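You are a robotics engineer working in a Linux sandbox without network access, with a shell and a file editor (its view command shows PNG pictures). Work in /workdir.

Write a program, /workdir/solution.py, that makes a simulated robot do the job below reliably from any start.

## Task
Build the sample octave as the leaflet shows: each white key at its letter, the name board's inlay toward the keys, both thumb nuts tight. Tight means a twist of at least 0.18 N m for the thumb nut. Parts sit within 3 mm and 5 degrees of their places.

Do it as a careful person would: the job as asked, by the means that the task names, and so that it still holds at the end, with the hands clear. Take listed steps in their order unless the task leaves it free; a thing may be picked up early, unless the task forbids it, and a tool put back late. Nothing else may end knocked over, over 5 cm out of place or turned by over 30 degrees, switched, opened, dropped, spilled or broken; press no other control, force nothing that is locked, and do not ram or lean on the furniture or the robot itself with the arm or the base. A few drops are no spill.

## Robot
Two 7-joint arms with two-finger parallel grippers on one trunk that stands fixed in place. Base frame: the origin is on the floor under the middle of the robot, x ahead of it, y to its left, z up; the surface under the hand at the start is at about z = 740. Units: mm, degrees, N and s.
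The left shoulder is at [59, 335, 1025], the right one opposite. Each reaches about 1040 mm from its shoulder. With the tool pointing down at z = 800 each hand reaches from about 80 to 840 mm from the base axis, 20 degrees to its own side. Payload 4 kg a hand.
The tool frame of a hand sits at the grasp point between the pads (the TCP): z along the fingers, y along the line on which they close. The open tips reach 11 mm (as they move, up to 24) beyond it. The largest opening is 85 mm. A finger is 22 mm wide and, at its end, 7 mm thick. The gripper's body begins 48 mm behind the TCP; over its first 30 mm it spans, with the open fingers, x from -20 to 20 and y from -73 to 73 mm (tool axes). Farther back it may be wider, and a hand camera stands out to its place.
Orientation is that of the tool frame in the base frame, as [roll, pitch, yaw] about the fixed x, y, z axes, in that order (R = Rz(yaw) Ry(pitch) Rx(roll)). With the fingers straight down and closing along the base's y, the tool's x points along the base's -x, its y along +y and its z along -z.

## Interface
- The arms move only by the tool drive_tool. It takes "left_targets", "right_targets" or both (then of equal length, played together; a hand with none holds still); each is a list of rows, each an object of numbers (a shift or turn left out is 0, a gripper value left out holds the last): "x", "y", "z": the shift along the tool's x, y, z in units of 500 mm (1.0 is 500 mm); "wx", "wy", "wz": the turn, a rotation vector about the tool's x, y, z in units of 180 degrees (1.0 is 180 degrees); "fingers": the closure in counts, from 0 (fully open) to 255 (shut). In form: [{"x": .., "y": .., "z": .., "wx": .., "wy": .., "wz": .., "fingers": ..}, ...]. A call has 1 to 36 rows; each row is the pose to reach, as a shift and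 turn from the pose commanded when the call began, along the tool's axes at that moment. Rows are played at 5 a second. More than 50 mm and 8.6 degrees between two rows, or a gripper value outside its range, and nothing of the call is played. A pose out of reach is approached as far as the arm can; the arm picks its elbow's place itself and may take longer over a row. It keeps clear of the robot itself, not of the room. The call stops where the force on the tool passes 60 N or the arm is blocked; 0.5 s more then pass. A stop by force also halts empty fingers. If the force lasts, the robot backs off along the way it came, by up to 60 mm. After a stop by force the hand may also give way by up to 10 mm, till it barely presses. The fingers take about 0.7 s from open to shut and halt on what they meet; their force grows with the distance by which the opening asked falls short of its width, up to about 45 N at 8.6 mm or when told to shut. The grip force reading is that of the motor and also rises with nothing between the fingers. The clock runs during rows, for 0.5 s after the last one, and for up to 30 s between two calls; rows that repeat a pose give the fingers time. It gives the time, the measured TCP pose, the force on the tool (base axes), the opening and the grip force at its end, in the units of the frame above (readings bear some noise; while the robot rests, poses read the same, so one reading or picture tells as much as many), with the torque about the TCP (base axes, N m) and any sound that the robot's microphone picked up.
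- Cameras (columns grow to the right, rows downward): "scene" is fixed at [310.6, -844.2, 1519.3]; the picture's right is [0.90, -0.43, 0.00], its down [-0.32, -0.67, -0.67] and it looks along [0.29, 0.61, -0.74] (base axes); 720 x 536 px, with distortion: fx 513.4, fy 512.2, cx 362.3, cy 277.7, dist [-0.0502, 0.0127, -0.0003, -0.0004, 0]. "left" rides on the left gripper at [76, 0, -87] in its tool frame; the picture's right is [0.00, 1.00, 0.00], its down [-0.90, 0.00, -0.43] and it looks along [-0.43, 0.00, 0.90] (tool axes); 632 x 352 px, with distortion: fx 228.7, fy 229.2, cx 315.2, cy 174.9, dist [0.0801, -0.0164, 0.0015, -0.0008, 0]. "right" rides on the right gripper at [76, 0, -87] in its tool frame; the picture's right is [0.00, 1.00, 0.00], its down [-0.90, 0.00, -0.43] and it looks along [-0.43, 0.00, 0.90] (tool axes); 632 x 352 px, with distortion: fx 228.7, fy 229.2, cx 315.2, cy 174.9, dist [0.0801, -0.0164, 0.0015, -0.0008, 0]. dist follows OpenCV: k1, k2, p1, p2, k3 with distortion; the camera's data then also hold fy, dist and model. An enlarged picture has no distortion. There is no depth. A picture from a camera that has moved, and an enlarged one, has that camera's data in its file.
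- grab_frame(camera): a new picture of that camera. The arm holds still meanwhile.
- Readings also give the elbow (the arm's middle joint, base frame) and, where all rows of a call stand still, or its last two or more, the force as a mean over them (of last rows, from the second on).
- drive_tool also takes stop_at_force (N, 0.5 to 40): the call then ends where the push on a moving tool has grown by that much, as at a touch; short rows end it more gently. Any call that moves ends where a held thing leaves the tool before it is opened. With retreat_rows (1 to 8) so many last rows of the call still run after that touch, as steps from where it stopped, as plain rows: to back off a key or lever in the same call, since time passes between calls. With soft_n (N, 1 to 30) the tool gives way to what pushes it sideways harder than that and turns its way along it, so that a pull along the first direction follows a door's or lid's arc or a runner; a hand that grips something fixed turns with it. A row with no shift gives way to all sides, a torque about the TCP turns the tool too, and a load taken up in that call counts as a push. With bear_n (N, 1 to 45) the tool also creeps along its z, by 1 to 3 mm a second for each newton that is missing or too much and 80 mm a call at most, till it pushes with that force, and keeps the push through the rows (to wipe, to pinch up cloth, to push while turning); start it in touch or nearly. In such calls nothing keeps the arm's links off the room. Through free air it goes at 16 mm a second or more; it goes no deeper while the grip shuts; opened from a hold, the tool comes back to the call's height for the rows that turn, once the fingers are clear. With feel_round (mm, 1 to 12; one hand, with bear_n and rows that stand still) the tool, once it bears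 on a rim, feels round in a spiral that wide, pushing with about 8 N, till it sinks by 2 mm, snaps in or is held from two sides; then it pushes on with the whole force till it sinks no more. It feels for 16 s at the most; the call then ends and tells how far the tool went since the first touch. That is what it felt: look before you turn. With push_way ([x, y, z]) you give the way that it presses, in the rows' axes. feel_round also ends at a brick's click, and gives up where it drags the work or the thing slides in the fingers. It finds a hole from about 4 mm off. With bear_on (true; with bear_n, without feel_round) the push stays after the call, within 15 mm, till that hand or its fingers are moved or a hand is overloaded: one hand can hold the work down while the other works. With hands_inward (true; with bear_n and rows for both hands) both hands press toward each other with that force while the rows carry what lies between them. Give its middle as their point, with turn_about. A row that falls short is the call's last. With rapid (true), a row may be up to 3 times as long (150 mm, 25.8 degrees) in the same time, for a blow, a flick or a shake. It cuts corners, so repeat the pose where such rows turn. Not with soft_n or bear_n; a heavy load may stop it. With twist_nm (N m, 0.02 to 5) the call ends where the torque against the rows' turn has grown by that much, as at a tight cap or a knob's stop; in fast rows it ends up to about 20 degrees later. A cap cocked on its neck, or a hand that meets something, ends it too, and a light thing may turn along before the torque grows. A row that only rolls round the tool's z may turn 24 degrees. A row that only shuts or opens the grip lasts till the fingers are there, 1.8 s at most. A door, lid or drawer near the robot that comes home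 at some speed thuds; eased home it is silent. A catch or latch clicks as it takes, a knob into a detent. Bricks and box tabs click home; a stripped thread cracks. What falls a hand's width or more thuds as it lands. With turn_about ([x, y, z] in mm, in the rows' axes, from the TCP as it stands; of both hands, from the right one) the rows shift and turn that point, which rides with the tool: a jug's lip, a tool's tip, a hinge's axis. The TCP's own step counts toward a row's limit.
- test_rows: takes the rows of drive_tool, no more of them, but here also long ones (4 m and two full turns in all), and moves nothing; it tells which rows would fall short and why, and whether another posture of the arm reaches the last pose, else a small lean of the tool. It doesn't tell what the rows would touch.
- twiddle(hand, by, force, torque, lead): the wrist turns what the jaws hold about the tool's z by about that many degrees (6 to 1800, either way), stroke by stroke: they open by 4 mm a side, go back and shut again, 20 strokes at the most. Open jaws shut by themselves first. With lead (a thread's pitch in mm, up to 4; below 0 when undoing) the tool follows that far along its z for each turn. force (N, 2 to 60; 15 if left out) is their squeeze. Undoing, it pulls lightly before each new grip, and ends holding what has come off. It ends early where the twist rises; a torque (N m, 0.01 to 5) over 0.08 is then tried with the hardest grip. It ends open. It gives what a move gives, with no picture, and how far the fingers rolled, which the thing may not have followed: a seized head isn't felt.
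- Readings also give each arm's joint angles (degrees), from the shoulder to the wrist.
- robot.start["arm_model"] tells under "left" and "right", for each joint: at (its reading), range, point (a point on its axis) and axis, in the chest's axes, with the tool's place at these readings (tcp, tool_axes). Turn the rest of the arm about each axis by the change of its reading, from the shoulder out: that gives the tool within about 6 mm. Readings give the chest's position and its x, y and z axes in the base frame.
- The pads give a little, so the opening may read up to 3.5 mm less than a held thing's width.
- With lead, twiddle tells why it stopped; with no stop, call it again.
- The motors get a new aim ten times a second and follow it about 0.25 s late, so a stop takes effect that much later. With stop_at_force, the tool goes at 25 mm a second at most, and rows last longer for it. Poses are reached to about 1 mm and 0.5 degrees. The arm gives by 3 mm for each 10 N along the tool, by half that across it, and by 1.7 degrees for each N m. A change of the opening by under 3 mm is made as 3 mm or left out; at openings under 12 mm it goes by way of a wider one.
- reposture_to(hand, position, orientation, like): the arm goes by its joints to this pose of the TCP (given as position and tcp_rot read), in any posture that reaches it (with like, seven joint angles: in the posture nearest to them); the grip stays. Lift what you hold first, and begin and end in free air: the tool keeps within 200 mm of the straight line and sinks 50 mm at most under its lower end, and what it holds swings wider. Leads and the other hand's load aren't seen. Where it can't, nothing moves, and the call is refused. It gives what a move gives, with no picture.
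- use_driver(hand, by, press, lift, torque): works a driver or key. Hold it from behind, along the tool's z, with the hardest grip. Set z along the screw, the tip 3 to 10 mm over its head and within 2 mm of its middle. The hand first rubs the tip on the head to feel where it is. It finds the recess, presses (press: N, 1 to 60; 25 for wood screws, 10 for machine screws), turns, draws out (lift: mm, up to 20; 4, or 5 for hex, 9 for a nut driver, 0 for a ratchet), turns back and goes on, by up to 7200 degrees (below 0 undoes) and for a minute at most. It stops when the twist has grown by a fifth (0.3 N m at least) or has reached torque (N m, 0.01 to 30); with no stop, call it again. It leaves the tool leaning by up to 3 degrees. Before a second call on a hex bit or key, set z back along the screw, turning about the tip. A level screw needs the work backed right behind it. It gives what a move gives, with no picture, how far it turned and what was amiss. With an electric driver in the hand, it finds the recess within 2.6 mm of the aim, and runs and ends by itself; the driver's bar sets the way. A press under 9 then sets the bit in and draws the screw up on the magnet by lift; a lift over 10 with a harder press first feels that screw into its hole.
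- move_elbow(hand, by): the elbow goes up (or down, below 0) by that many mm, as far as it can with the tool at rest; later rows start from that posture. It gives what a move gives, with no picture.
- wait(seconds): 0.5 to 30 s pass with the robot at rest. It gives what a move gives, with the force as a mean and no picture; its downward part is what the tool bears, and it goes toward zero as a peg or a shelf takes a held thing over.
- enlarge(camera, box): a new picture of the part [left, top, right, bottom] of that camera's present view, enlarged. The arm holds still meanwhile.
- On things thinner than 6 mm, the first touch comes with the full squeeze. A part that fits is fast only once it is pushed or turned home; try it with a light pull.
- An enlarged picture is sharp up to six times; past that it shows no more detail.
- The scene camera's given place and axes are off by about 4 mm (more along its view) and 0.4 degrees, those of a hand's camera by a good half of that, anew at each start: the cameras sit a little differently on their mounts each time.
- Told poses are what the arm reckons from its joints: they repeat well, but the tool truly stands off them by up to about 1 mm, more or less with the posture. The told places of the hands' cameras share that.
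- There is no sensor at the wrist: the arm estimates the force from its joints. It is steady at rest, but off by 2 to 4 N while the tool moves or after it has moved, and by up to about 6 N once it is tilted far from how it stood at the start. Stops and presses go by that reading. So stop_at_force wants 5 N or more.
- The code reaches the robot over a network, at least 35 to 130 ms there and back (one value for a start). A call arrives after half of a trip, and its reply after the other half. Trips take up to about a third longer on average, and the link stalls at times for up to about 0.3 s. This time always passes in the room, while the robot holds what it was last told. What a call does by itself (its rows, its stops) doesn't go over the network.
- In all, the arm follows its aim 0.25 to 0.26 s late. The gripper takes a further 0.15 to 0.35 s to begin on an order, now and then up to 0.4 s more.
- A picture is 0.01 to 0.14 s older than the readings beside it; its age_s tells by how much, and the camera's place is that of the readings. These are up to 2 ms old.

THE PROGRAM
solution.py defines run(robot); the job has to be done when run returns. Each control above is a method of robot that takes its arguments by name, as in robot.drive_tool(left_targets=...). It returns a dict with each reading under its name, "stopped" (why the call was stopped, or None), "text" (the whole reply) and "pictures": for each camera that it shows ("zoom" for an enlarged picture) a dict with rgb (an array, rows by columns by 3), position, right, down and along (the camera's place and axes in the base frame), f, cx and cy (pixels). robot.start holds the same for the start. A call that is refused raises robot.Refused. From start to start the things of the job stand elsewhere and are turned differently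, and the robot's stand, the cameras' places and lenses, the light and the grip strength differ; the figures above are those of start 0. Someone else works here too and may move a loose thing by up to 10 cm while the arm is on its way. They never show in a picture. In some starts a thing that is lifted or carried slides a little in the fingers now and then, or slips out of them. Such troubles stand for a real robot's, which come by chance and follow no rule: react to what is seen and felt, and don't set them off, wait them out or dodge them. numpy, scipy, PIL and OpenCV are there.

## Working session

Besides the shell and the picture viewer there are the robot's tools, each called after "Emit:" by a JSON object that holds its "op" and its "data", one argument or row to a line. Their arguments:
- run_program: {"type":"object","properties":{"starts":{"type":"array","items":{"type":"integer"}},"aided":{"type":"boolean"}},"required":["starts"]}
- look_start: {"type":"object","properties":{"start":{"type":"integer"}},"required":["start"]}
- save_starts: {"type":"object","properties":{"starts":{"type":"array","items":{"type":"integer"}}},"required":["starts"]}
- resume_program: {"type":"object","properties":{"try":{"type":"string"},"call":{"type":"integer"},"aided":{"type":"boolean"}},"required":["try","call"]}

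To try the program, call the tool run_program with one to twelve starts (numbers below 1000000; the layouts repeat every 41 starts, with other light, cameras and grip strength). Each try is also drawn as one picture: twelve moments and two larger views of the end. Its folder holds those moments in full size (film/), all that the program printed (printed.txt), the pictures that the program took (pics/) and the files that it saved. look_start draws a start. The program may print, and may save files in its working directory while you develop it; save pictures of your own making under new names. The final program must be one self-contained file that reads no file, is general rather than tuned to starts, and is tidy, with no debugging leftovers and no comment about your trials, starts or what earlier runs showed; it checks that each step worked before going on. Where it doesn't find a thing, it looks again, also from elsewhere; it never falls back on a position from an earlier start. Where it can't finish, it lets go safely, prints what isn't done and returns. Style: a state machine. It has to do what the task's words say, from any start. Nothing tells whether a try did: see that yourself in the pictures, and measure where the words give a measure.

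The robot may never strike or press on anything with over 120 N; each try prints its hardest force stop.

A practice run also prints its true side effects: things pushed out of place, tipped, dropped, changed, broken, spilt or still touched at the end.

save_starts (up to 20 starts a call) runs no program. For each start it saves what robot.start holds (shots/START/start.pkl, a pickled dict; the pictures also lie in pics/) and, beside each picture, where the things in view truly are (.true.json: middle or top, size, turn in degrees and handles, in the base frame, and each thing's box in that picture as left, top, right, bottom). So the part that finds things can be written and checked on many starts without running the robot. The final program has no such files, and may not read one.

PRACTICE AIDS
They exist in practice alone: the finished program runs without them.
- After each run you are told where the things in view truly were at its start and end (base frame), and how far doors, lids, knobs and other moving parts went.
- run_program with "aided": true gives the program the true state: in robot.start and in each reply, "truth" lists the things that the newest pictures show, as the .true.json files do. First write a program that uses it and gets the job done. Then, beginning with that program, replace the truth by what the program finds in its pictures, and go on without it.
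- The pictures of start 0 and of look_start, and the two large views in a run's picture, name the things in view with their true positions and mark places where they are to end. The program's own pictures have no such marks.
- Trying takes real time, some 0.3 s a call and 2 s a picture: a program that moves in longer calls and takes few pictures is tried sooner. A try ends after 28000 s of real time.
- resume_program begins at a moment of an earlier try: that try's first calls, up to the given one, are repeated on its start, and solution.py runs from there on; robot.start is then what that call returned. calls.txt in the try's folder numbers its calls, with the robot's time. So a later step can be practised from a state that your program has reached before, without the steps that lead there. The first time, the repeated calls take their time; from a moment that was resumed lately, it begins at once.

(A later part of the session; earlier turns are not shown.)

```bash
cd /workdir && cat build.sh res.sh && wc -l src/*.py dev/*.py && cat src/a_head.py src/b_geometry.py src/c_parts.py
```

```text
#!/bin/sh
# build.sh [extra dev files...] : solution.py = sources + extras
cd /workdir && cat src/[a-z]_*.py "$@" > solution.py && python3 -m py_compile solution.py && wc -l solution.py
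#!/bin/sh
# res.sh runs/NNN_startS/stCCCC_state.pkl : dev build that resumes there
echo "RESUME='/workdir/$1'" > /tmp/res.py; cd /workdir; shift; ./build.sh /tmp/res.py dev/zdev.py "$@"
    19 src/a_head.py
   148 src/b_geometry.py
   193 src/c_parts.py
   284 src/d_vision.py
   237 src/e_chart.py
    95 src/f_bench.py
   165 src/g_arms.py
   181 src/h_plan.py
   309 src/i_job.py
    20 dev/e1.py
     5 dev/ed.py
    35 dev/fitframe.py
    93 dev/kit.py
    10 dev/late.py
    73 dev/lib0.py
    62 dev/like.py
    81 dev/meas.py
   113 dev/mock.py
    14 dev/mont.py
     9 dev/pairs.py
    10 dev/show.py
    22 dev/sv.py
     2 dev/t0.py
    22 dev/t1.py
    36 dev/t2.py
    29 dev/t3.py
    29 dev/t4.py
    14 dev/t5.py
    16 dev/t6.py
    19 dev/t7.py
    13 dev/tri.py
    95 dev/zdev.py
  2453 total
"""Builds the sample octave: keys, stop rail, thumb nuts, key blocks, key slip and name board.

Every part is modelled by a few convex solids. The same models serve to find the parts in the
pictures of the hand cameras, to fit their poses by their edges and to keep the hands clear of
them. A state machine takes the parts in the leaflet's order. Units are mm, degrees and N.
"""
import itertools
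from collections import namedtuple
from enum import Enum, auto
from functools import lru_cache

import cv2
import numpy as np
from scipy.optimize import linear_sum_assignment
from scipy.spatial.transform import Rotation

TABLE = 740.0
HANDS = ("left", "right")
SIDE = {"left": 1, "right": -1}


# ---------------------------------------------------------------------------------- geometry

def pose(position=(0, 0, 0), turn=(0, 0, 0)):
    """The 4 x 4 pose with this position and this rotation vector."""
    matrix = np.eye(4)
    matrix[:3, :3] = Rotation.from_rotvec(turn, degrees=True).as_matrix()
    matrix[:3, 3] = position
    return matrix


def upright(x, y, z, yaw=0.0):
    return pose((x, y, z), (0, 0, yaw))


def inverse(matrix):
    return np.linalg.inv(matrix)


def moved(matrix, points):
    return np.asarray(points) @ matrix[:3, :3].T + matrix[:3, 3]


def raised(matrix, height):
    return pose((0, 0, height)) @ matrix


def turn_of(matrix):
    return Rotation.from_matrix(matrix[:3, :3]).as_rotvec(degrees=True)


def yaw_of(matrix):
    return np.degrees(np.arctan2(matrix[1, 0], matrix[0, 0]))


def wrapped(angle):
    return (angle + 180) % 360 - 180


def unit(vectors):
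    return vectors / (np.linalg.norm(vectors, axis=-1, keepdims=True) + 1e-12)


Solid = namedtuple("Solid", "lower upper paint")


def box(x0, x1, y0, y1, z0, z1, paint, z_far=None, taper=(0, 0)):
    """A box whose top may rise to z_far at x1, and be drawn in at the front and the sides."""
    z_far = z1 if z_far is None else z_far
    front, side = taper
    lower = [(x0, y0, z0), (x1, y0, z0), (x1, y1, z0), (x0, y1, z0)]
    upper = [(x0 + front, y0 + side, z1), (x1, y0 + side, z_far),
             (x1, y1 - side, z_far), (x0 + front, y1 - side, z1)]
    return Solid(np.array(lower, float), np.array(upper, float), paint)


def cylinder(x, y, radius, z0, z1, paint, sides=12):
    angles = np.arange(sides) * 2 * np.pi / sides
    ring = np.stack([x + radius * np.cos(angles), y + radius * np.sin(angles), 0 * angles], 1)
    return Solid(ring + (0, 0, z0), ring + (0, 0, z1), paint)


class Shape:
    """A union of convex solids, with stations along its edges for matching in pictures."""

    FACES = 14

    def __init__(self, solids):
        self.solids = solids
        self.paints = np.array([PAINTS.index(solid.paint) for solid in solids])
        corners = [np.vstack([solid.lower, solid.upper]) for solid in solids]
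        self.low = np.array([points.min(0) for points in corners])
        self.high = np.array([points.max(0) for points in corners])
        self.normals = np.zeros((len(solids), self.FACES, 3))
        self.offsets = np.ones((len(solids), self.FACES))
        stations = []
        for index, (lower, upper, paint) in enumerate(solids):
            after = np.roll(np.arange(len(lower)), -1)
            sides = unit(np.cross(lower[after] - lower, upper - lower))
            top = unit(np.cross(upper[1] - upper[0], upper[2] - upper[1]))
            bottom = -unit(np.cross(lower[1] - lower[0], lower[2] - lower[1]))
            normals = np.vstack([sides, top, bottom])
            self.normals[index, :len(normals)] = normals
            self.offsets[index, :len(normals)] = (normals * np.vstack([lower, upper[0], lower[0]])).sum(1)
            if paint == "unknown":
                continue
            for this, other in enumerate(after):
                for start, end, face in ((lower[this], lower[other], bottom),
                                         (upper[this], upper[other], top),
                                         (lower[other], upper[other], sides[other])):
                    length = np.linalg.norm(end - start)
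                    count = int(0.6 * length ** 0.7 + 0.4)
                    for share in (np.arange(count) + 0.7) / (count + 0.4):
                        stations.append([start + share * (end - start), (end - start) / length,
                                         sides[this], face])
        self.stations = np.array(stations).reshape(-1, 4, 3)

    def cast(self, origin, rays):
        """The distance to the first hit of each ray, and the paint and the normal there."""
        distance = np.full(len(rays), np.inf)
        paint, normal = np.zeros(len(rays), int), np.zeros((len(rays), 3))
        middle = (self.low + self.high) / 2 - origin
        miss = (middle ** 2).sum(1) - (rays @ middle.T) ** 2
        ray, solid = np.nonzero(miss < ((self.high - self.low) ** 2).sum(1) / 4)
        slope = np.einsum("nfk,nk->nf", self.normals[solid], rays[ray]) + 1e-12
        crossing = (self.offsets - self.normals @ origin)[solid] / slope
        entries = np.where(slope < 0, crossing, -np.inf)
        face, entry = entries.argmax(1), entries.max(1)
        hit = np.flatnonzero((entry > 0) & (entry < np.where(slope > 0, crossing, np.inf).min(1)))
        hit = hit[np.argsort(-entry[hit])]
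        distance[ray[hit]] = entry[hit]
        paint[ray[hit]] = self.paints[solid[hit]]
        normal[ray[hit]] = self.normals[solid[hit], face[hit]]
        return distance, paint, normal


class Body:
    """A shape at a pose."""

    def __init__(self, shape, where):
        self.shape, self.pose = shape, where

    def boxes(self):
        """A row for each solid: its middle, its half sizes and its three axes."""
        low, high = self.shape.low, self.shape.high
        rows = np.empty((len(low), 5, 3))
        rows[:, 0] = moved(self.pose, (low + high) / 2)
        rows[:, 1] = (high - low) / 2
        rows[:, 2:] = self.pose[:3, :3].T
        return rows


def clearance(these, those, enough=12.0):
    """The least gap between two sets of boxes, by their separating axes."""
    spread = [np.einsum("na,nak->nk", rows[:, 1], abs(rows[:, 2:])) for rows in (these, those)]
    apart = abs(these[:, None, 0] - those[None, :, 0]) - spread[0][:, None] - spread[1][None]
    first, second = np.nonzero(apart.max(2) < enough)
    if not len(first):
        return enough
    a, b = these[first], those[second]
    crossed = np.cross(a[:, 2:, None], b[:, None, 2:]).reshape(-1, 9, 3)
    crossed[np.linalg.norm(crossed, axis=2) < 1e-3] = (0, 0, 1)
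    axes = np.concatenate([a[:, 2:], b[:, 2:], unit(crossed)], 1)
    gaps = abs(np.einsum("nak,nk->na", axes, a[:, 0] - b[:, 0]))
    for rows in (a, b):
        gaps -= np.einsum("nab,nb->na", abs(axes @ rows[:, 2:].transpose(0, 2, 1)), rows[:, 1])
    return min(gaps.max(1).min(), enough)


# ------------------------------------------------------------------------------------- parts
# The frame's x runs from the key fronts to the back, its y to the left, its z up from the table.
# A loose part's x runs along it, the jaws close along its y, and its z starts at its underside.

COLOURS = {
    "unknown": (0, 0, 0), "table": (85, 112, 92), "white": (239, 238, 226),
    "wood": (212, 193, 150), "black": (46, 46, 42), "red": (140, 40, 40),
    "brass": (205, 160, 50), "brown": (118, 83, 63), "felt": (40, 100, 72), "hole": (60, 42, 30),
    "rubber": (46, 46, 42),
}
PAINTS = list(COLOURS)
LETTERS = "CDEFGAB"
NATURAL_SLOTS = dict(zip(LETTERS, (0, 2, 4, 5, 7, 9, 11)))
SHARP_SLOTS = (1, 3, 6, 8, 10)
HEAD_PITCH = 23.5
DECK, KEY_SEAT, POST_TOP, STUD_TOP = 14.0, 34.0, 66.0, 87.0
RAIL_HEIGHT, NUT_HEIGHT, STAND_FLOOR = 15.3, 15.3, 7.0
SLIP_X, BLOCK_X, NATURAL_PIN, SHARP_PIN, POST_X, FLANK_Y = -7.6, 88.5, 180.0, 198.0, 271.8, 102.8


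def slot_y(slot):
    """Five key tails share the width of C to E, seven that of F to B."""
    if slot < 5:
        return 3.5 * HEAD_PITCH - (slot + 0.5) * 3 * HEAD_PITCH / 5
    return 0.5 * HEAD_PITCH - (slot - 4.5) * 4 * HEAD_PITCH / 7


def head_y(letter):
    return (3 - LETTERS.index(letter)) * HEAD_PITCH


def head_offset(letter):
    return head_y(letter) - slot_y(NATURAL_SLOTS[letter])


def frame_shape():
    solids = [box(-19.6, 356.6, -124.3, 124.3, 2, DECK, "brown"),
              box(8.3, 87.8, -82.7, 82.7, DECK, 19.7, "wood"),
              box(169.9, 207.8, -82.7, 82.7, DECK, 31.5, "wood"),
              box(301.3, 354.7, -87.8, 87.8, DECK, 30.7, "wood"),
              box(305.7, 329.5, -83.3, 83.3, 30.7, KEY_SEAT, "felt"),
              box(330.5, 354.7, -87.8, 87.8, 30.7, 30.9, "white")]
    pins = [(NATURAL_PIN, slot_y(slot), 24.2, head_y(letter), 9.5) for letter, slot in NATURAL_SLOTS.items()]
    pins += [(SHARP_PIN, slot_y(slot), 72.2, slot_y(slot), 6.4) for slot in SHARP_SLOTS]
    for x, y, front_x, front_y, radius in pins:
        solids += [cylinder(x, y, 5.4, 31.5, KEY_SEAT, "red"),
                   cylinder(x, y, 2, KEY_SEAT, 71.5, "unknown", 6),
                   cylinder(front_x, front_y, radius, 19.7, 23.8, "felt"),
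                   cylinder(front_x, front_y, 2, 23.8, 44, "unknown", 6)]
    for side in (1, -1):
        solids += [cylinder(POST_X, side * FLANK_Y, 7.8, DECK, POST_TOP, "brass"),
                   cylinder(POST_X, side * FLANK_Y, 3, POST_TOP, STUD_TOP, "unknown", 6),
                   cylinder(42, side * FLANK_Y, 3.4, DECK, 28.7, "wood"),
                   cylinder(122, side * FLANK_Y, 3.4, DECK, 28.7, "wood"),
                   cylinder(SLIP_X, side * 89.7, 2, DECK, 28.7, "unknown", 6)]
    return Shape(solids)


def key_stick(front, back):
    """The wooden part of a key, whose origin lies under the mortise for the balance pin."""
    return [box(front, back, -6.1, 6.1, 0, 24.2, "wood"),
            box(-14, 22, -6.1, 6.1, 24.2, 30.3, "wood"),
            box(-4.7, 4.7, -3.2, 3.2, 30.3, 30.4, "red")]


def natural_shape(head=0.0):
    """A white key whose head lies `head` to the left of its tail."""
    return Shape(key_stick(-129, 151.7) + [
        box(-176, -129, head - 11.2, head + 11.2, 0, 24.2, "wood"),
        box(-177.7, -129, head - 11.2, head + 11.2, 24.2, 25.7, "white"),
        box(-129, -28.1, -6.1, 6.1, 24.2, 25.7, "white")])


def sharp_shape():
    return Shape(key_stick(-47, 133.8) + [
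        box(-144.1, -47, -6.1, 6.1, 0, 11.6, "wood"),
        box(-144.1, -47, -6.1, 6.1, 11.6, 24.2, "black"),
        box(-144.1, -48, -5.5, 5.5, 24.2, 37, "black", taper=(7.2, 0.9))])


def block_shape(inward):
    """A key block whose groove opens to the side `inward` of its y."""
    wall = sorted((-inward * 18.2, inward * 11.3))
    cheek = sorted((inward * 18.2, inward * 11.3))
    return Shape([box(-88.4, 15.5, -18.2, 18.2, 0, 50.3, "black", 67.1),
                  box(15.5, 44, -18.2, 18.2, 0, 67.1, "black", 87.6),
                  box(44, 88.4, *wall, 0, 87.6, "black"),
                  box(44, 65, *cheek, 0, 87.6, "black"),
                  box(65, 75, *cheek, 0, 47, "black"),
                  box(75, 88.4, *cheek, 0, 87.6, "black")])


def rail_shape():
    return Shape([box(-117.7, 117.7, -9, 9, 0, RAIL_HEIGHT, "wood")]
                 + [cylinder(x, 0, 3.4, RAIL_HEIGHT, RAIL_HEIGHT + 0.1, "hole") for x in (-FLANK_Y, FLANK_Y)])


def nut_shape():
    return Shape([cylinder(0, 0, 13.6, 0, NUT_HEIGHT, "brass"),
                  cylinder(0, 0, 3.1, NUT_HEIGHT, NUT_HEIGHT + 0.1, "hole")])


def slip_shape():
    return Shape([box(-121.2, 121.2, -6.2, 6.2, 0, 34, "black")])


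def board_shape():
    """The name board, with the middle of its inlay on the side of its y."""
    return Shape([box(-90.5, 90.5, -3.8, 3.8, 0, 45, "brown"), box(-6, 6, 3.8, 3.9, 20, 27, "brass")])


def stand_shape():
    return Shape([box(-40, 40, 5, 18, 0, 19.2, "wood"), box(-40, 40, -18, -5, 0, 19.2, "wood")])


def joined(shape, other, where):
    """One shape made of two, the second standing at `where` in the axes of the first."""
    return Shape(shape.solids + [Solid(moved(where, lower), moved(where, upper), paint)
                                 for lower, upper, paint in other.solids])


def fingertip(opening):
    """How far the fingertips reach beyond the TCP at this opening."""
    return float(np.interp(opening, (0, 25, 45, 65, 85), (24.5, 23.5, 21.2, 17.2, 11)))


@lru_cache(maxsize=None)
def hand_shape(opening):
    """The gripper, its camera and the wrist in the tool frame, at an opening in whole mm."""
    tip, half = fingertip(opening), opening / 2
    solids = [box(-38, 38, -38, 38, -310, -78, "unknown"),
              box(-21, 21, -45, 45, -80, -48, "unknown"),
              box(-52, -30, -25, 25, -117, -77, "unknown"),
              box(30, 97, -21, 21, -125, -72, "unknown"),
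              box(-46, 85, -46, 46, -175, -125, "unknown")]
    pad = ((11, 36), (-11, 36), (-11, 3.6), (-8.5, 0), (8.5, 0), (11, 3.6))
    links = ((8, 38, 10, 6.5, 13), (35, 50, 14, 0, 32), (50, 63, 20, 0, 41))
    for side in (1, -1):
        faces = sorted((side * half, side * (half + 6.5)))
        solids.append(Solid(*(np.array([(x, y, tip - back) for x, back in pad]) for y in faces), "rubber"))
        for near, far, width, inner, outer in links:
            span = sorted((side * (half + inner), side * min(half + outer, 74)))
            solids.append(box(-width, width, *span, tip - far, tip - near, "unknown"))
        span = sorted((side * 30, side * min(55 + half / 2, 74)))
        solids.append(box(-20, 20, *span, -95, tip - 63, "unknown"))
    return Shape(solids)


# spots: where to grip, as x along the part and the height of its top there, the best first.
# depths: how far the fingers reach down its sides. give: how far keys may yield to a finger.
Kind = namedtuple("Kind", "name width spots depths give")
NATURAL = Kind("white key", 12.2, ((-42, 25.7), (-65, 25.7), (-90, 25.7)), (21, 13, 8.5), 0)
SHARP = Kind("sharp", 11, ((-62, 37), (-85, 37)), (11,), 0)
RAIL = Kind("stop rail", 18, ((25, 15.3), (-25, 15.3), (50, 15.3), (-50, 15.3)), (12.5,), 0)
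NUT = Kind("thumb nut", 27, ((0, 15.3),), (12,), 0)
BLOCK = Kind("key block", 36.6, ((22, 71), (2, 65), (-18, 62)), (28, 18), 0)
SLIP = Kind("key slip", 12.6, ((30, 34), (-30, 34), (55, 34), (-55, 34)), (8,), 10)
BOARD = Kind("name board", 7.6, ((15, 45), (-15, 45), (40, 45), (-40, 45)), (23,), 0)
FRAME = Kind("frame", 38, ((0, 31.5), (40, 31.5), (-40, 31.5)), (13,), 0)


class Part(Body):
    """A part of the kit, with the poses in the frame's axes that are right for it."""

    def __init__(self, name, kind, shape, seats):
        super().__init__(shape, None)
        self.name, self.kind, self.seats = name, kind, seats
        self.tries = 0


def kit():
    """The parts in the order of the leaflet."""

    def naturals(letters):
        return [Part(f"key {letter}", NATURAL, natural_shape(head_offset(letter)),
                     [upright(NATURAL_PIN, slot_y(NATURAL_SLOTS[letter]), KEY_SEAT)]) for letter in letters]

    def sharps(slots):
        return [Part(f"sharp {SHARP_SLOTS.index(slot) + 1}", SHARP, sharp,
                     [upright(SHARP_PIN, slot_y(slot), KEY_SEAT)]) for slot in slots]

    sharp, nut = sharp_shape(), nut_shape()
    return [*naturals("CDE"), *sharps(SHARP_SLOTS[:2]), *naturals("FGAB"), *sharps(SHARP_SLOTS[2:]),
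            Part("stop rail", RAIL, rail_shape(), [upright(POST_X, 0, POST_TOP, yaw) for yaw in (90, -90)]),
            *(Part(f"{hand} thumb nut", NUT, nut,
                   [upright(POST_X, SIDE[hand] * FLANK_Y, POST_TOP + RAIL_HEIGHT, yaw) for yaw in range(0, 360, 45)])
              for hand in HANDS),
            *(Part(f"{name} key block", BLOCK, block_shape(-side), [upright(BLOCK_X, side * FLANK_Y, DECK)])
              for name, side in (("bass", 1), ("treble", -1))),
            Part("key slip", SLIP, slip_shape(), [upright(SLIP_X, 0, DECK, yaw) for yaw in (90, -90)]),
            Part("name board", BOARD, board_shape(), [upright(BLOCK_X + 70, 0, DECK + 47, 90)])]
```

```bash
cd /workdir && cat src/d_vision.py
```

```text
# ------------------------------------------------------------------------------------ vision

SHOWS_WELL = 0.45
BLACK, BRASS = PAINTS.index("black"), PAINTS.index("brass")
PADS_FROM_CAMERA = (0, 29, 115)
CAMERA_SLACK = (0.01, 0.01, 0.01, 0.03, 0.03, 0.03)


class Camera:
    """What has been learnt of a hand camera: its pose on the tool and its colour gain."""

    def __init__(self):
        self.mount = None
        self.gain = np.ones(3)


class View:
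    """A picture without distortion, with its camera and the hand that bears it and shows in it."""

    def __init__(self, picture, camera, hand):
        self.image = cv2.GaussianBlur(np.asarray(picture["rgb"], np.float32), (0, 0), 0.7)
        self.camera, self.hand, self.tool = camera, hand, hand.pose
        self.focal = float(picture["f"])
        self.centre = np.array([picture["cx"], picture["cy"]], float)
        if camera.mount is None:
            axes = Rotation.from_matrix(np.transpose([picture["right"], picture["down"], picture["along"]]))
            camera.mount = inverse(self.tool) @ pose(picture["position"], axes.as_rotvec(degrees=True))

    @property
    def pose(self):
        return self.tool @ self.camera.mount

    def project(self, points):
        local = moved(inverse(self.pose), points)
        return self.centre + self.focal * local[..., :2] / np.maximum(local[..., 2:], 1e-3)

    def rays(self, pixels):
        local = np.concatenate([(pixels - self.centre) / self.focal, np.ones((len(pixels), 1))], 1)
        return unit(local @ self.pose[:3, :3].T)

    def shows(self, pixels, border=3):
        return ((pixels > border) & (pixels < np.array(self.image.shape[1::-1]) - 1 - border)).all(-1)

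    def colours(self, pixels):
        """The colours, freed of the camera's cast, at an array of rows by columns of pixels."""
        spots = np.clip(pixels, -9, 9999).astype(np.float32)
        found = cv2.remap(self.image, spots, None, cv2.INTER_LINEAR, borderMode=cv2.BORDER_REPLICATE)
        return found / self.camera.gain.astype(np.float32)

    def cast(self, bodies, rays):
        """For each ray the distance to what it should meet, its paint and its colour.

        Black lacquer mirrors the table when it is seen at a glancing angle.
        """
        origin = self.pose[:3, 3]
        distance = (TABLE - origin[2]) / np.minimum(rays[:, 2], -1e-6)
        paint, normal = np.full(len(rays), PAINTS.index("table")), np.tile([0.0, 0, 1], (len(rays), 1))
        for body in (*bodies, self.hand):
            axes = body.pose[:3, :3]
            far, its_paint, its_normal = body.shape.cast(moved(inverse(body.pose), origin), rays @ axes)
            nearer = far < distance
            distance[nearer], paint[nearer] = far[nearer], its_paint[nearer]
            normal[nearer] = its_normal[nearer] @ axes.T
        colour = np.array(list(COLOURS.values()))[paint] * (0.4 + 0.6 * np.clip(normal[:, 2:], 0, 1))
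        gloss = (paint == BLACK) * (1 - abs((rays * normal).sum(1))) ** 3
        return distance, paint, colour + gloss[:, None] * (COLOURS["table"] - colour)


class Outline:
    """The stations of a body's edges that a view should show, and the colour step across each."""

    def __init__(self, body, view, scene):
        self.body, self.view = body, view
        stations, eye = body.shape.stations, view.pose[:3, 3]
        sight = moved(inverse(body.pose), eye) - stations[:, 0]
        front = np.einsum("nfk,nk->nf", stations[:, 2:], sight) > 0
        crease = (stations[:, 2] * stations[:, 3]).sum(1) < 0.7
        usable = (front[:, 0] != front[:, 1]) | (front.all(1) & crease)
        self.index = np.flatnonzero(usable & view.shows(view.project(moved(body.pose, stations[:, 0])), 5))
        points, pixels, across = self.locate()
        rays = view.rays(np.vstack([pixels, pixels - 1.2 * across, pixels + 1.2 * across]))
        others = [other for other in scene if other is not body]
        distance, paint, colour = (np.split(values, 3) for values in view.cast([body, *others], rays))
        step = colour[2] - colour[1]
        keep = ((distance[0] > np.linalg.norm(points - eye, axis=1) - 0.7)
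                & (paint[1] > 0) & (paint[2] > 0) & (np.linalg.norm(step, axis=1) > 50))
        self.index, self.step = self.index[keep], step[keep]
        self.glossy = ((paint[1] != paint[2]) & np.isin(paint[1:], (BLACK, BRASS)).any(0))[keep]

    def locate(self):
        """The stations in the room and in the picture, and a pace across each edge.

        The pace is a pixel, or more from so near that the errors of the model would show.
        """
        stations = self.body.shape.stations[self.index]
        points = moved(self.body.pose, stations[:, 0])
        pixels = self.view.project(points)
        along = unit(self.view.project(moved(self.body.pose, stations[:, 0] + 0.1 * stations[:, 1])) - pixels)
        pace = np.hypot(1, 0.5 * self.view.focal / np.linalg.norm(points - self.view.pose[:3, 3], axis=1))
        return points, pixels, along[:, ::-1] * (1, -1) * pace[:, None]

    def rise(self, before, after, which):
        """The share of its step that each station shows; a glossy part may show any colour."""
        step = self.step[which]
        share = np.einsum("pnk,nk->pn", after - before, step) / (step ** 2).sum(1)
        contrast = np.linalg.norm(np.log((after + 20) / (before + 20)), axis=2) / 1.8
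        return np.where(self.glossy[which], np.maximum(share, contrast), share)

    def match(self, radius):
        """How many paces across each edge the picture shows its step, and how surely."""
        _, pixels, across = self.locate()
        shifts = np.arange(-radius - 1.5, radius + 1.6, 0.5)
        line, along = pixels + shifts[:, None, None] * across, across[:, ::-1] * (1, -1)
        profile = sum(self.view.colours(line + k * along) for k in (-1, 0, 1)) / 3
        rise = self.rise(profile[:-4], profile[4:], slice(None)).T
        before, here, after, shifts = rise[:, :-2], rise[:, 1:-1], rise[:, 2:], shifts[3:-3]
        peaks = np.where((here >= before) & (here > after), np.clip(here, 0, 0.7), 0)
        best = (np.arange(len(pixels)), (peaks * np.exp(-(shifts / radius) ** 2)).argmax(1))
        bend = np.minimum(before[best] - 2 * here[best] + after[best], -1e-6)
        offset = shifts[best[1]] + np.clip(0.25 * (before[best] - after[best]) / bend, -0.25, 0.25)
        return offset, np.clip(peaks[best] / 0.25 - 0.4, 0, 1)

    def support(self, poses):
        """For each of many poses of the body, the sum of the steps shown at its stations."""
        every = slice(None, None, 1 + len(self.index) // 250)
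        margin, stations = 2.1 * self.locate()[2][every], self.body.shape.stations[self.index[every], 0]
        pixels = self.view.project(stations @ poses[:, :3, :3].transpose(0, 2, 1) + poses[:, None, :3, 3])
        rise = self.rise(self.view.colours(pixels - margin), self.view.colours(pixels + margin), every)
        return np.clip(rise, -0.2, 0.6).sum(1) * every.step

    def slopes(self, frame):
        """How the stations move across their edges with a small motion in the axes of `frame`."""
        points, _, across = self.locate()
        camera, across = self.view.pose, across / (across ** 2).sum(1, keepdims=True)
        local = moved(inverse(camera), points)
        inward = -(across * local[:, :2]).sum(1, keepdims=True) / local[:, 2:]
        gradient = np.hstack([across, inward]) * self.view.focal / local[:, 2:]
        gradient = gradient @ camera[:3, :3].T @ frame[:3, :3]
        return np.hstack([gradient, np.radians(np.cross(moved(inverse(frame), points), gradient))])


def outlines(bodies, views, scene):
    found = (Outline(body, view, scene) for body in bodies for view in views)
    return [outline for outline in found if len(outline.index) > 3]


def pose_grid(where, ranges, pivot):
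    """Motions in a body's axes, and the poses that they give. Ranges: (extent, step) by freedom."""
    axes = [np.arange(-extent, extent + step / 2, step) for extent, step in
            (ranges.get(freedom, (0, 1)) for freedom in range(6))]
    grid = np.array(list(itertools.product(*axes)), float)
    motions = np.tile(np.eye(4), (len(grid), 1, 1))
    motions[:, :3, :3] = Rotation.from_rotvec(grid[:, 3:], degrees=True).as_matrix()
    motions[:, :3, 3] = grid[:, :3] + pivot - motions[:, :3, :3] @ np.asarray(pivot, float)
    return grid, where @ motions


def sweep(body, views, scene, ranges, pivot=(0, 0, 0)):
    """Moves the body to the pose of a grid that shows best."""
    seen = outlines([body], views, scene)
    if seen:
        poses = pose_grid(body.pose, ranges, pivot)[1]
        body.pose = poses[sum(outline.support(poses) for outline in seen).argmax()]


def fit(bodies, views, scene, slack, radii=(5, 3, 2, 2), pivot=(0, 0, 0), cameras=()):
    """Fits the poses of bodies, and the mounts of `cameras`, to the edges in the views.

    `slack` tells how far a pose may be expected to change along and about the body's own axes.
    Returns the share of the expected edges that show, lengthwise or crosswise, whichever is less.
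    """
    owners = [*bodies, *cameras]
    stiffness = 1 / np.concatenate([slack] * len(bodies) + [CAMERA_SLACK] * len(cameras)) ** 2
    change, hinge, pads = np.zeros(len(stiffness)), pose(pivot), pose(PADS_FROM_CAMERA)
    for number, radius in enumerate(radii):
        if number % 2 == 0:
            seen = outlines(bodies, views, scene)
        if not seen:
            return 0.0
        rows, offsets, trust = [], [], []
        for outline in seen:
            slopes = np.zeros((len(outline.index), len(owners), 6))
            slopes[:, owners.index(outline.body)] = outline.slopes(outline.body.pose @ hinge)
            if outline.view.camera in cameras:
                slopes[:, owners.index(outline.view.camera)] = -outline.slopes(outline.view.pose @ pads)
            offset, sure = outline.match(radius)
            rows.append(slopes.reshape(len(slopes), -1))
            offsets.append(offset)
            trust.append(sure)
        rows, offsets, trust = np.vstack(rows), np.concatenate(offsets), np.concatenate(trust)
        step = np.zeros(len(change))
        for scale in (radius, radius / 2, radius / 3, radius / 3):
            weight = trust / (1 + ((offsets - rows @ step) / scale) ** 2)
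            step = np.linalg.solve(rows.T @ (weight[:, None] * rows) + np.diag(stiffness),
                                   rows.T @ (weight * offsets) - stiffness * change)
        change += step
        for owner, motion in zip(owners, step.reshape(-1, 2, 3)):
            if owner in cameras:
                owner.mount = owner.mount @ pads @ pose(*motion) @ inverse(pads)
            else:
                owner.pose = owner.pose @ hinge @ pose(*motion) @ inverse(hinge)
    shown = trust * (abs(offsets - rows @ step) < 1.3)
    lengthwise = np.concatenate([abs(one.body.shape.stations[one.index, 1, 0]) > 0.7 for one in seen])
    return float(min(shown.mean(), *((shown[part].sum() + 2) / (part.sum() + 2) for part in (lengthwise, ~lengthwise))))


def align_camera(view):
    """Shifts the camera's mount until the finger pads show where they are, if they show well."""
    pads = view.hand
    sweep(pads, [view], [], {0: (8, 1), 1: (6, 1), 2: (9, 1)})
    if fit([pads], [view], [], (4, 4, 4, 0.01, 0.01, 0.01)) < SHOWS_WELL:
        return False
    view.camera.mount = inverse(pads.pose) @ view.pose
    return True


def preference(this, that, points, views, scene):
    """Votes, at these points in the room, for one body (above 0) or for another in its stead."""
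    votes = 0.0
    for view in views:
        pixels = view.project(points)
        pixels = pixels[view.shows(pixels)]
        if len(pixels):
            (_, paint, one), (_, _, other) = (view.cast([body, *scene], view.rays(pixels)) for body in (this, that))
            contrast = ((one - other) ** 2).sum(1)
            level = ((view.colours(pixels[None])[0] - other) * (one - other)).sum(1) / (contrast + 1)
            votes += (np.clip(level, 0, 1) - 0.5)[(contrast > 40 ** 2) & (paint > 0)].sum()
    return votes


def edge_field(view):
    """The direction of the edge at each pixel, as a doubled angle that fades with it, and its power."""
    level = np.log(view.image + 25)
    right, down = (cv2.Sobel(level, cv2.CV_32F, *order, scale=1 / 8) for order in ((1, 0), (0, 1)))
    power = (right ** 2 + down ** 2).sum(2)
    field = np.dstack([(right ** 2 - down ** 2).sum(2), 2 * (right * down).sum(2)])
    return field / (power + 0.08 ** 2)[..., None], power


class Likeness:
    """The edges that show on a part just gripped; they tell later how it has slid in the fingers."""

    def __init__(self, body, view, pinch):
        self.hold, self.pinch = inverse(body.pose) @ view.tool, pinch
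        field, power = edge_field(view)
        crests = [power >= cv2.dilate(power, np.ones(size)) for size in ((1, 3), (3, 1))]
        crests[0][::2] = False
        strong = np.where(field[..., 0] > 0, *crests) & (np.linalg.norm(field, axis=2) > 0.4)
        pixels, eye = np.argwhere(strong)[:, ::-1], view.pose[:3, 3]

        def around(thing, margin):
            """What the rays through and round the pixels meet on a body."""
            return map(np.array, zip(*(
                thing.shape.cast(moved(inverse(thing.pose), eye), view.rays(pixels + shift) @ thing.pose[:3, :3])
                for shift in margin * np.array([(0, 0), (1, 0), (-1, 0), (0, 1), (0, -1)]))))

        distance, to_hand = next(around(body, 2)).min(0), next(around(view.hand, 4)).min(0)
        _, paints, normals = around(body, 4)
        highlight = (paints == BLACK).all(0) & (normals == normals[0]).all((0, 2))
        on = view.shows(pixels) & ~highlight & (distance + 40 < np.minimum(to_hand, 400))
        self.points = moved(inverse(body.pose), eye + view.rays(pixels[on]) * distance[on, None])
        self.directions = unit(field[pixels[on, 1], pixels[on, 0]])
        crosswise = self.directions[:, 0] < 0
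        self.weights = np.where(crosswise, 0.65 / max(crosswise.sum(), 1), 0.35 / max((~crosswise).sum(), 1))

    def shown(self, view, field, poses):
        """For each of many poses of the part, the share of its edges that the view shows."""
        pixels = view.project(self.points @ poses[:, :3, :3].transpose(0, 2, 1) + poses[:, None, :3, 3])
        found = cv2.remap(field, np.float32(pixels), None, cv2.INTER_LINEAR)
        return np.clip(np.einsum("pnk,nk->pn", found, self.directions), 0, 1) @ self.weights

    def find(self, view):
        """The hold that suits the view best; no slide, or one straight down, is the likelier."""
        field, unmoved = edge_field(view)[0], view.tool @ inverse(self.hold)
        best, slide = unmoved, np.zeros(6)
        for ranges in ({0: (16, 1), 2: (18, 1.5), 4: (20, 2)}, {0: (1, 0.25), 2: (1.5, 0.5), 4: (2, 0.5)}):
            grid, poses = pose_grid(best, ranges, self.pinch)
            shown = np.concatenate([self.shown(view, field, some) for some in np.array_split(poses, 20)])
            doubt = np.sqrt(abs(slide + grid)) @ (0.06, 0, 0.02, 0, 0.06, 0) + 0.03 * np.maximum(slide + grid, 0)[:, 2]
            choice = (shown - doubt).argmax()
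            best, slide = poses[choice], slide + grid[choice]
        return inverse(best) @ view.tool, shown[choice]
```

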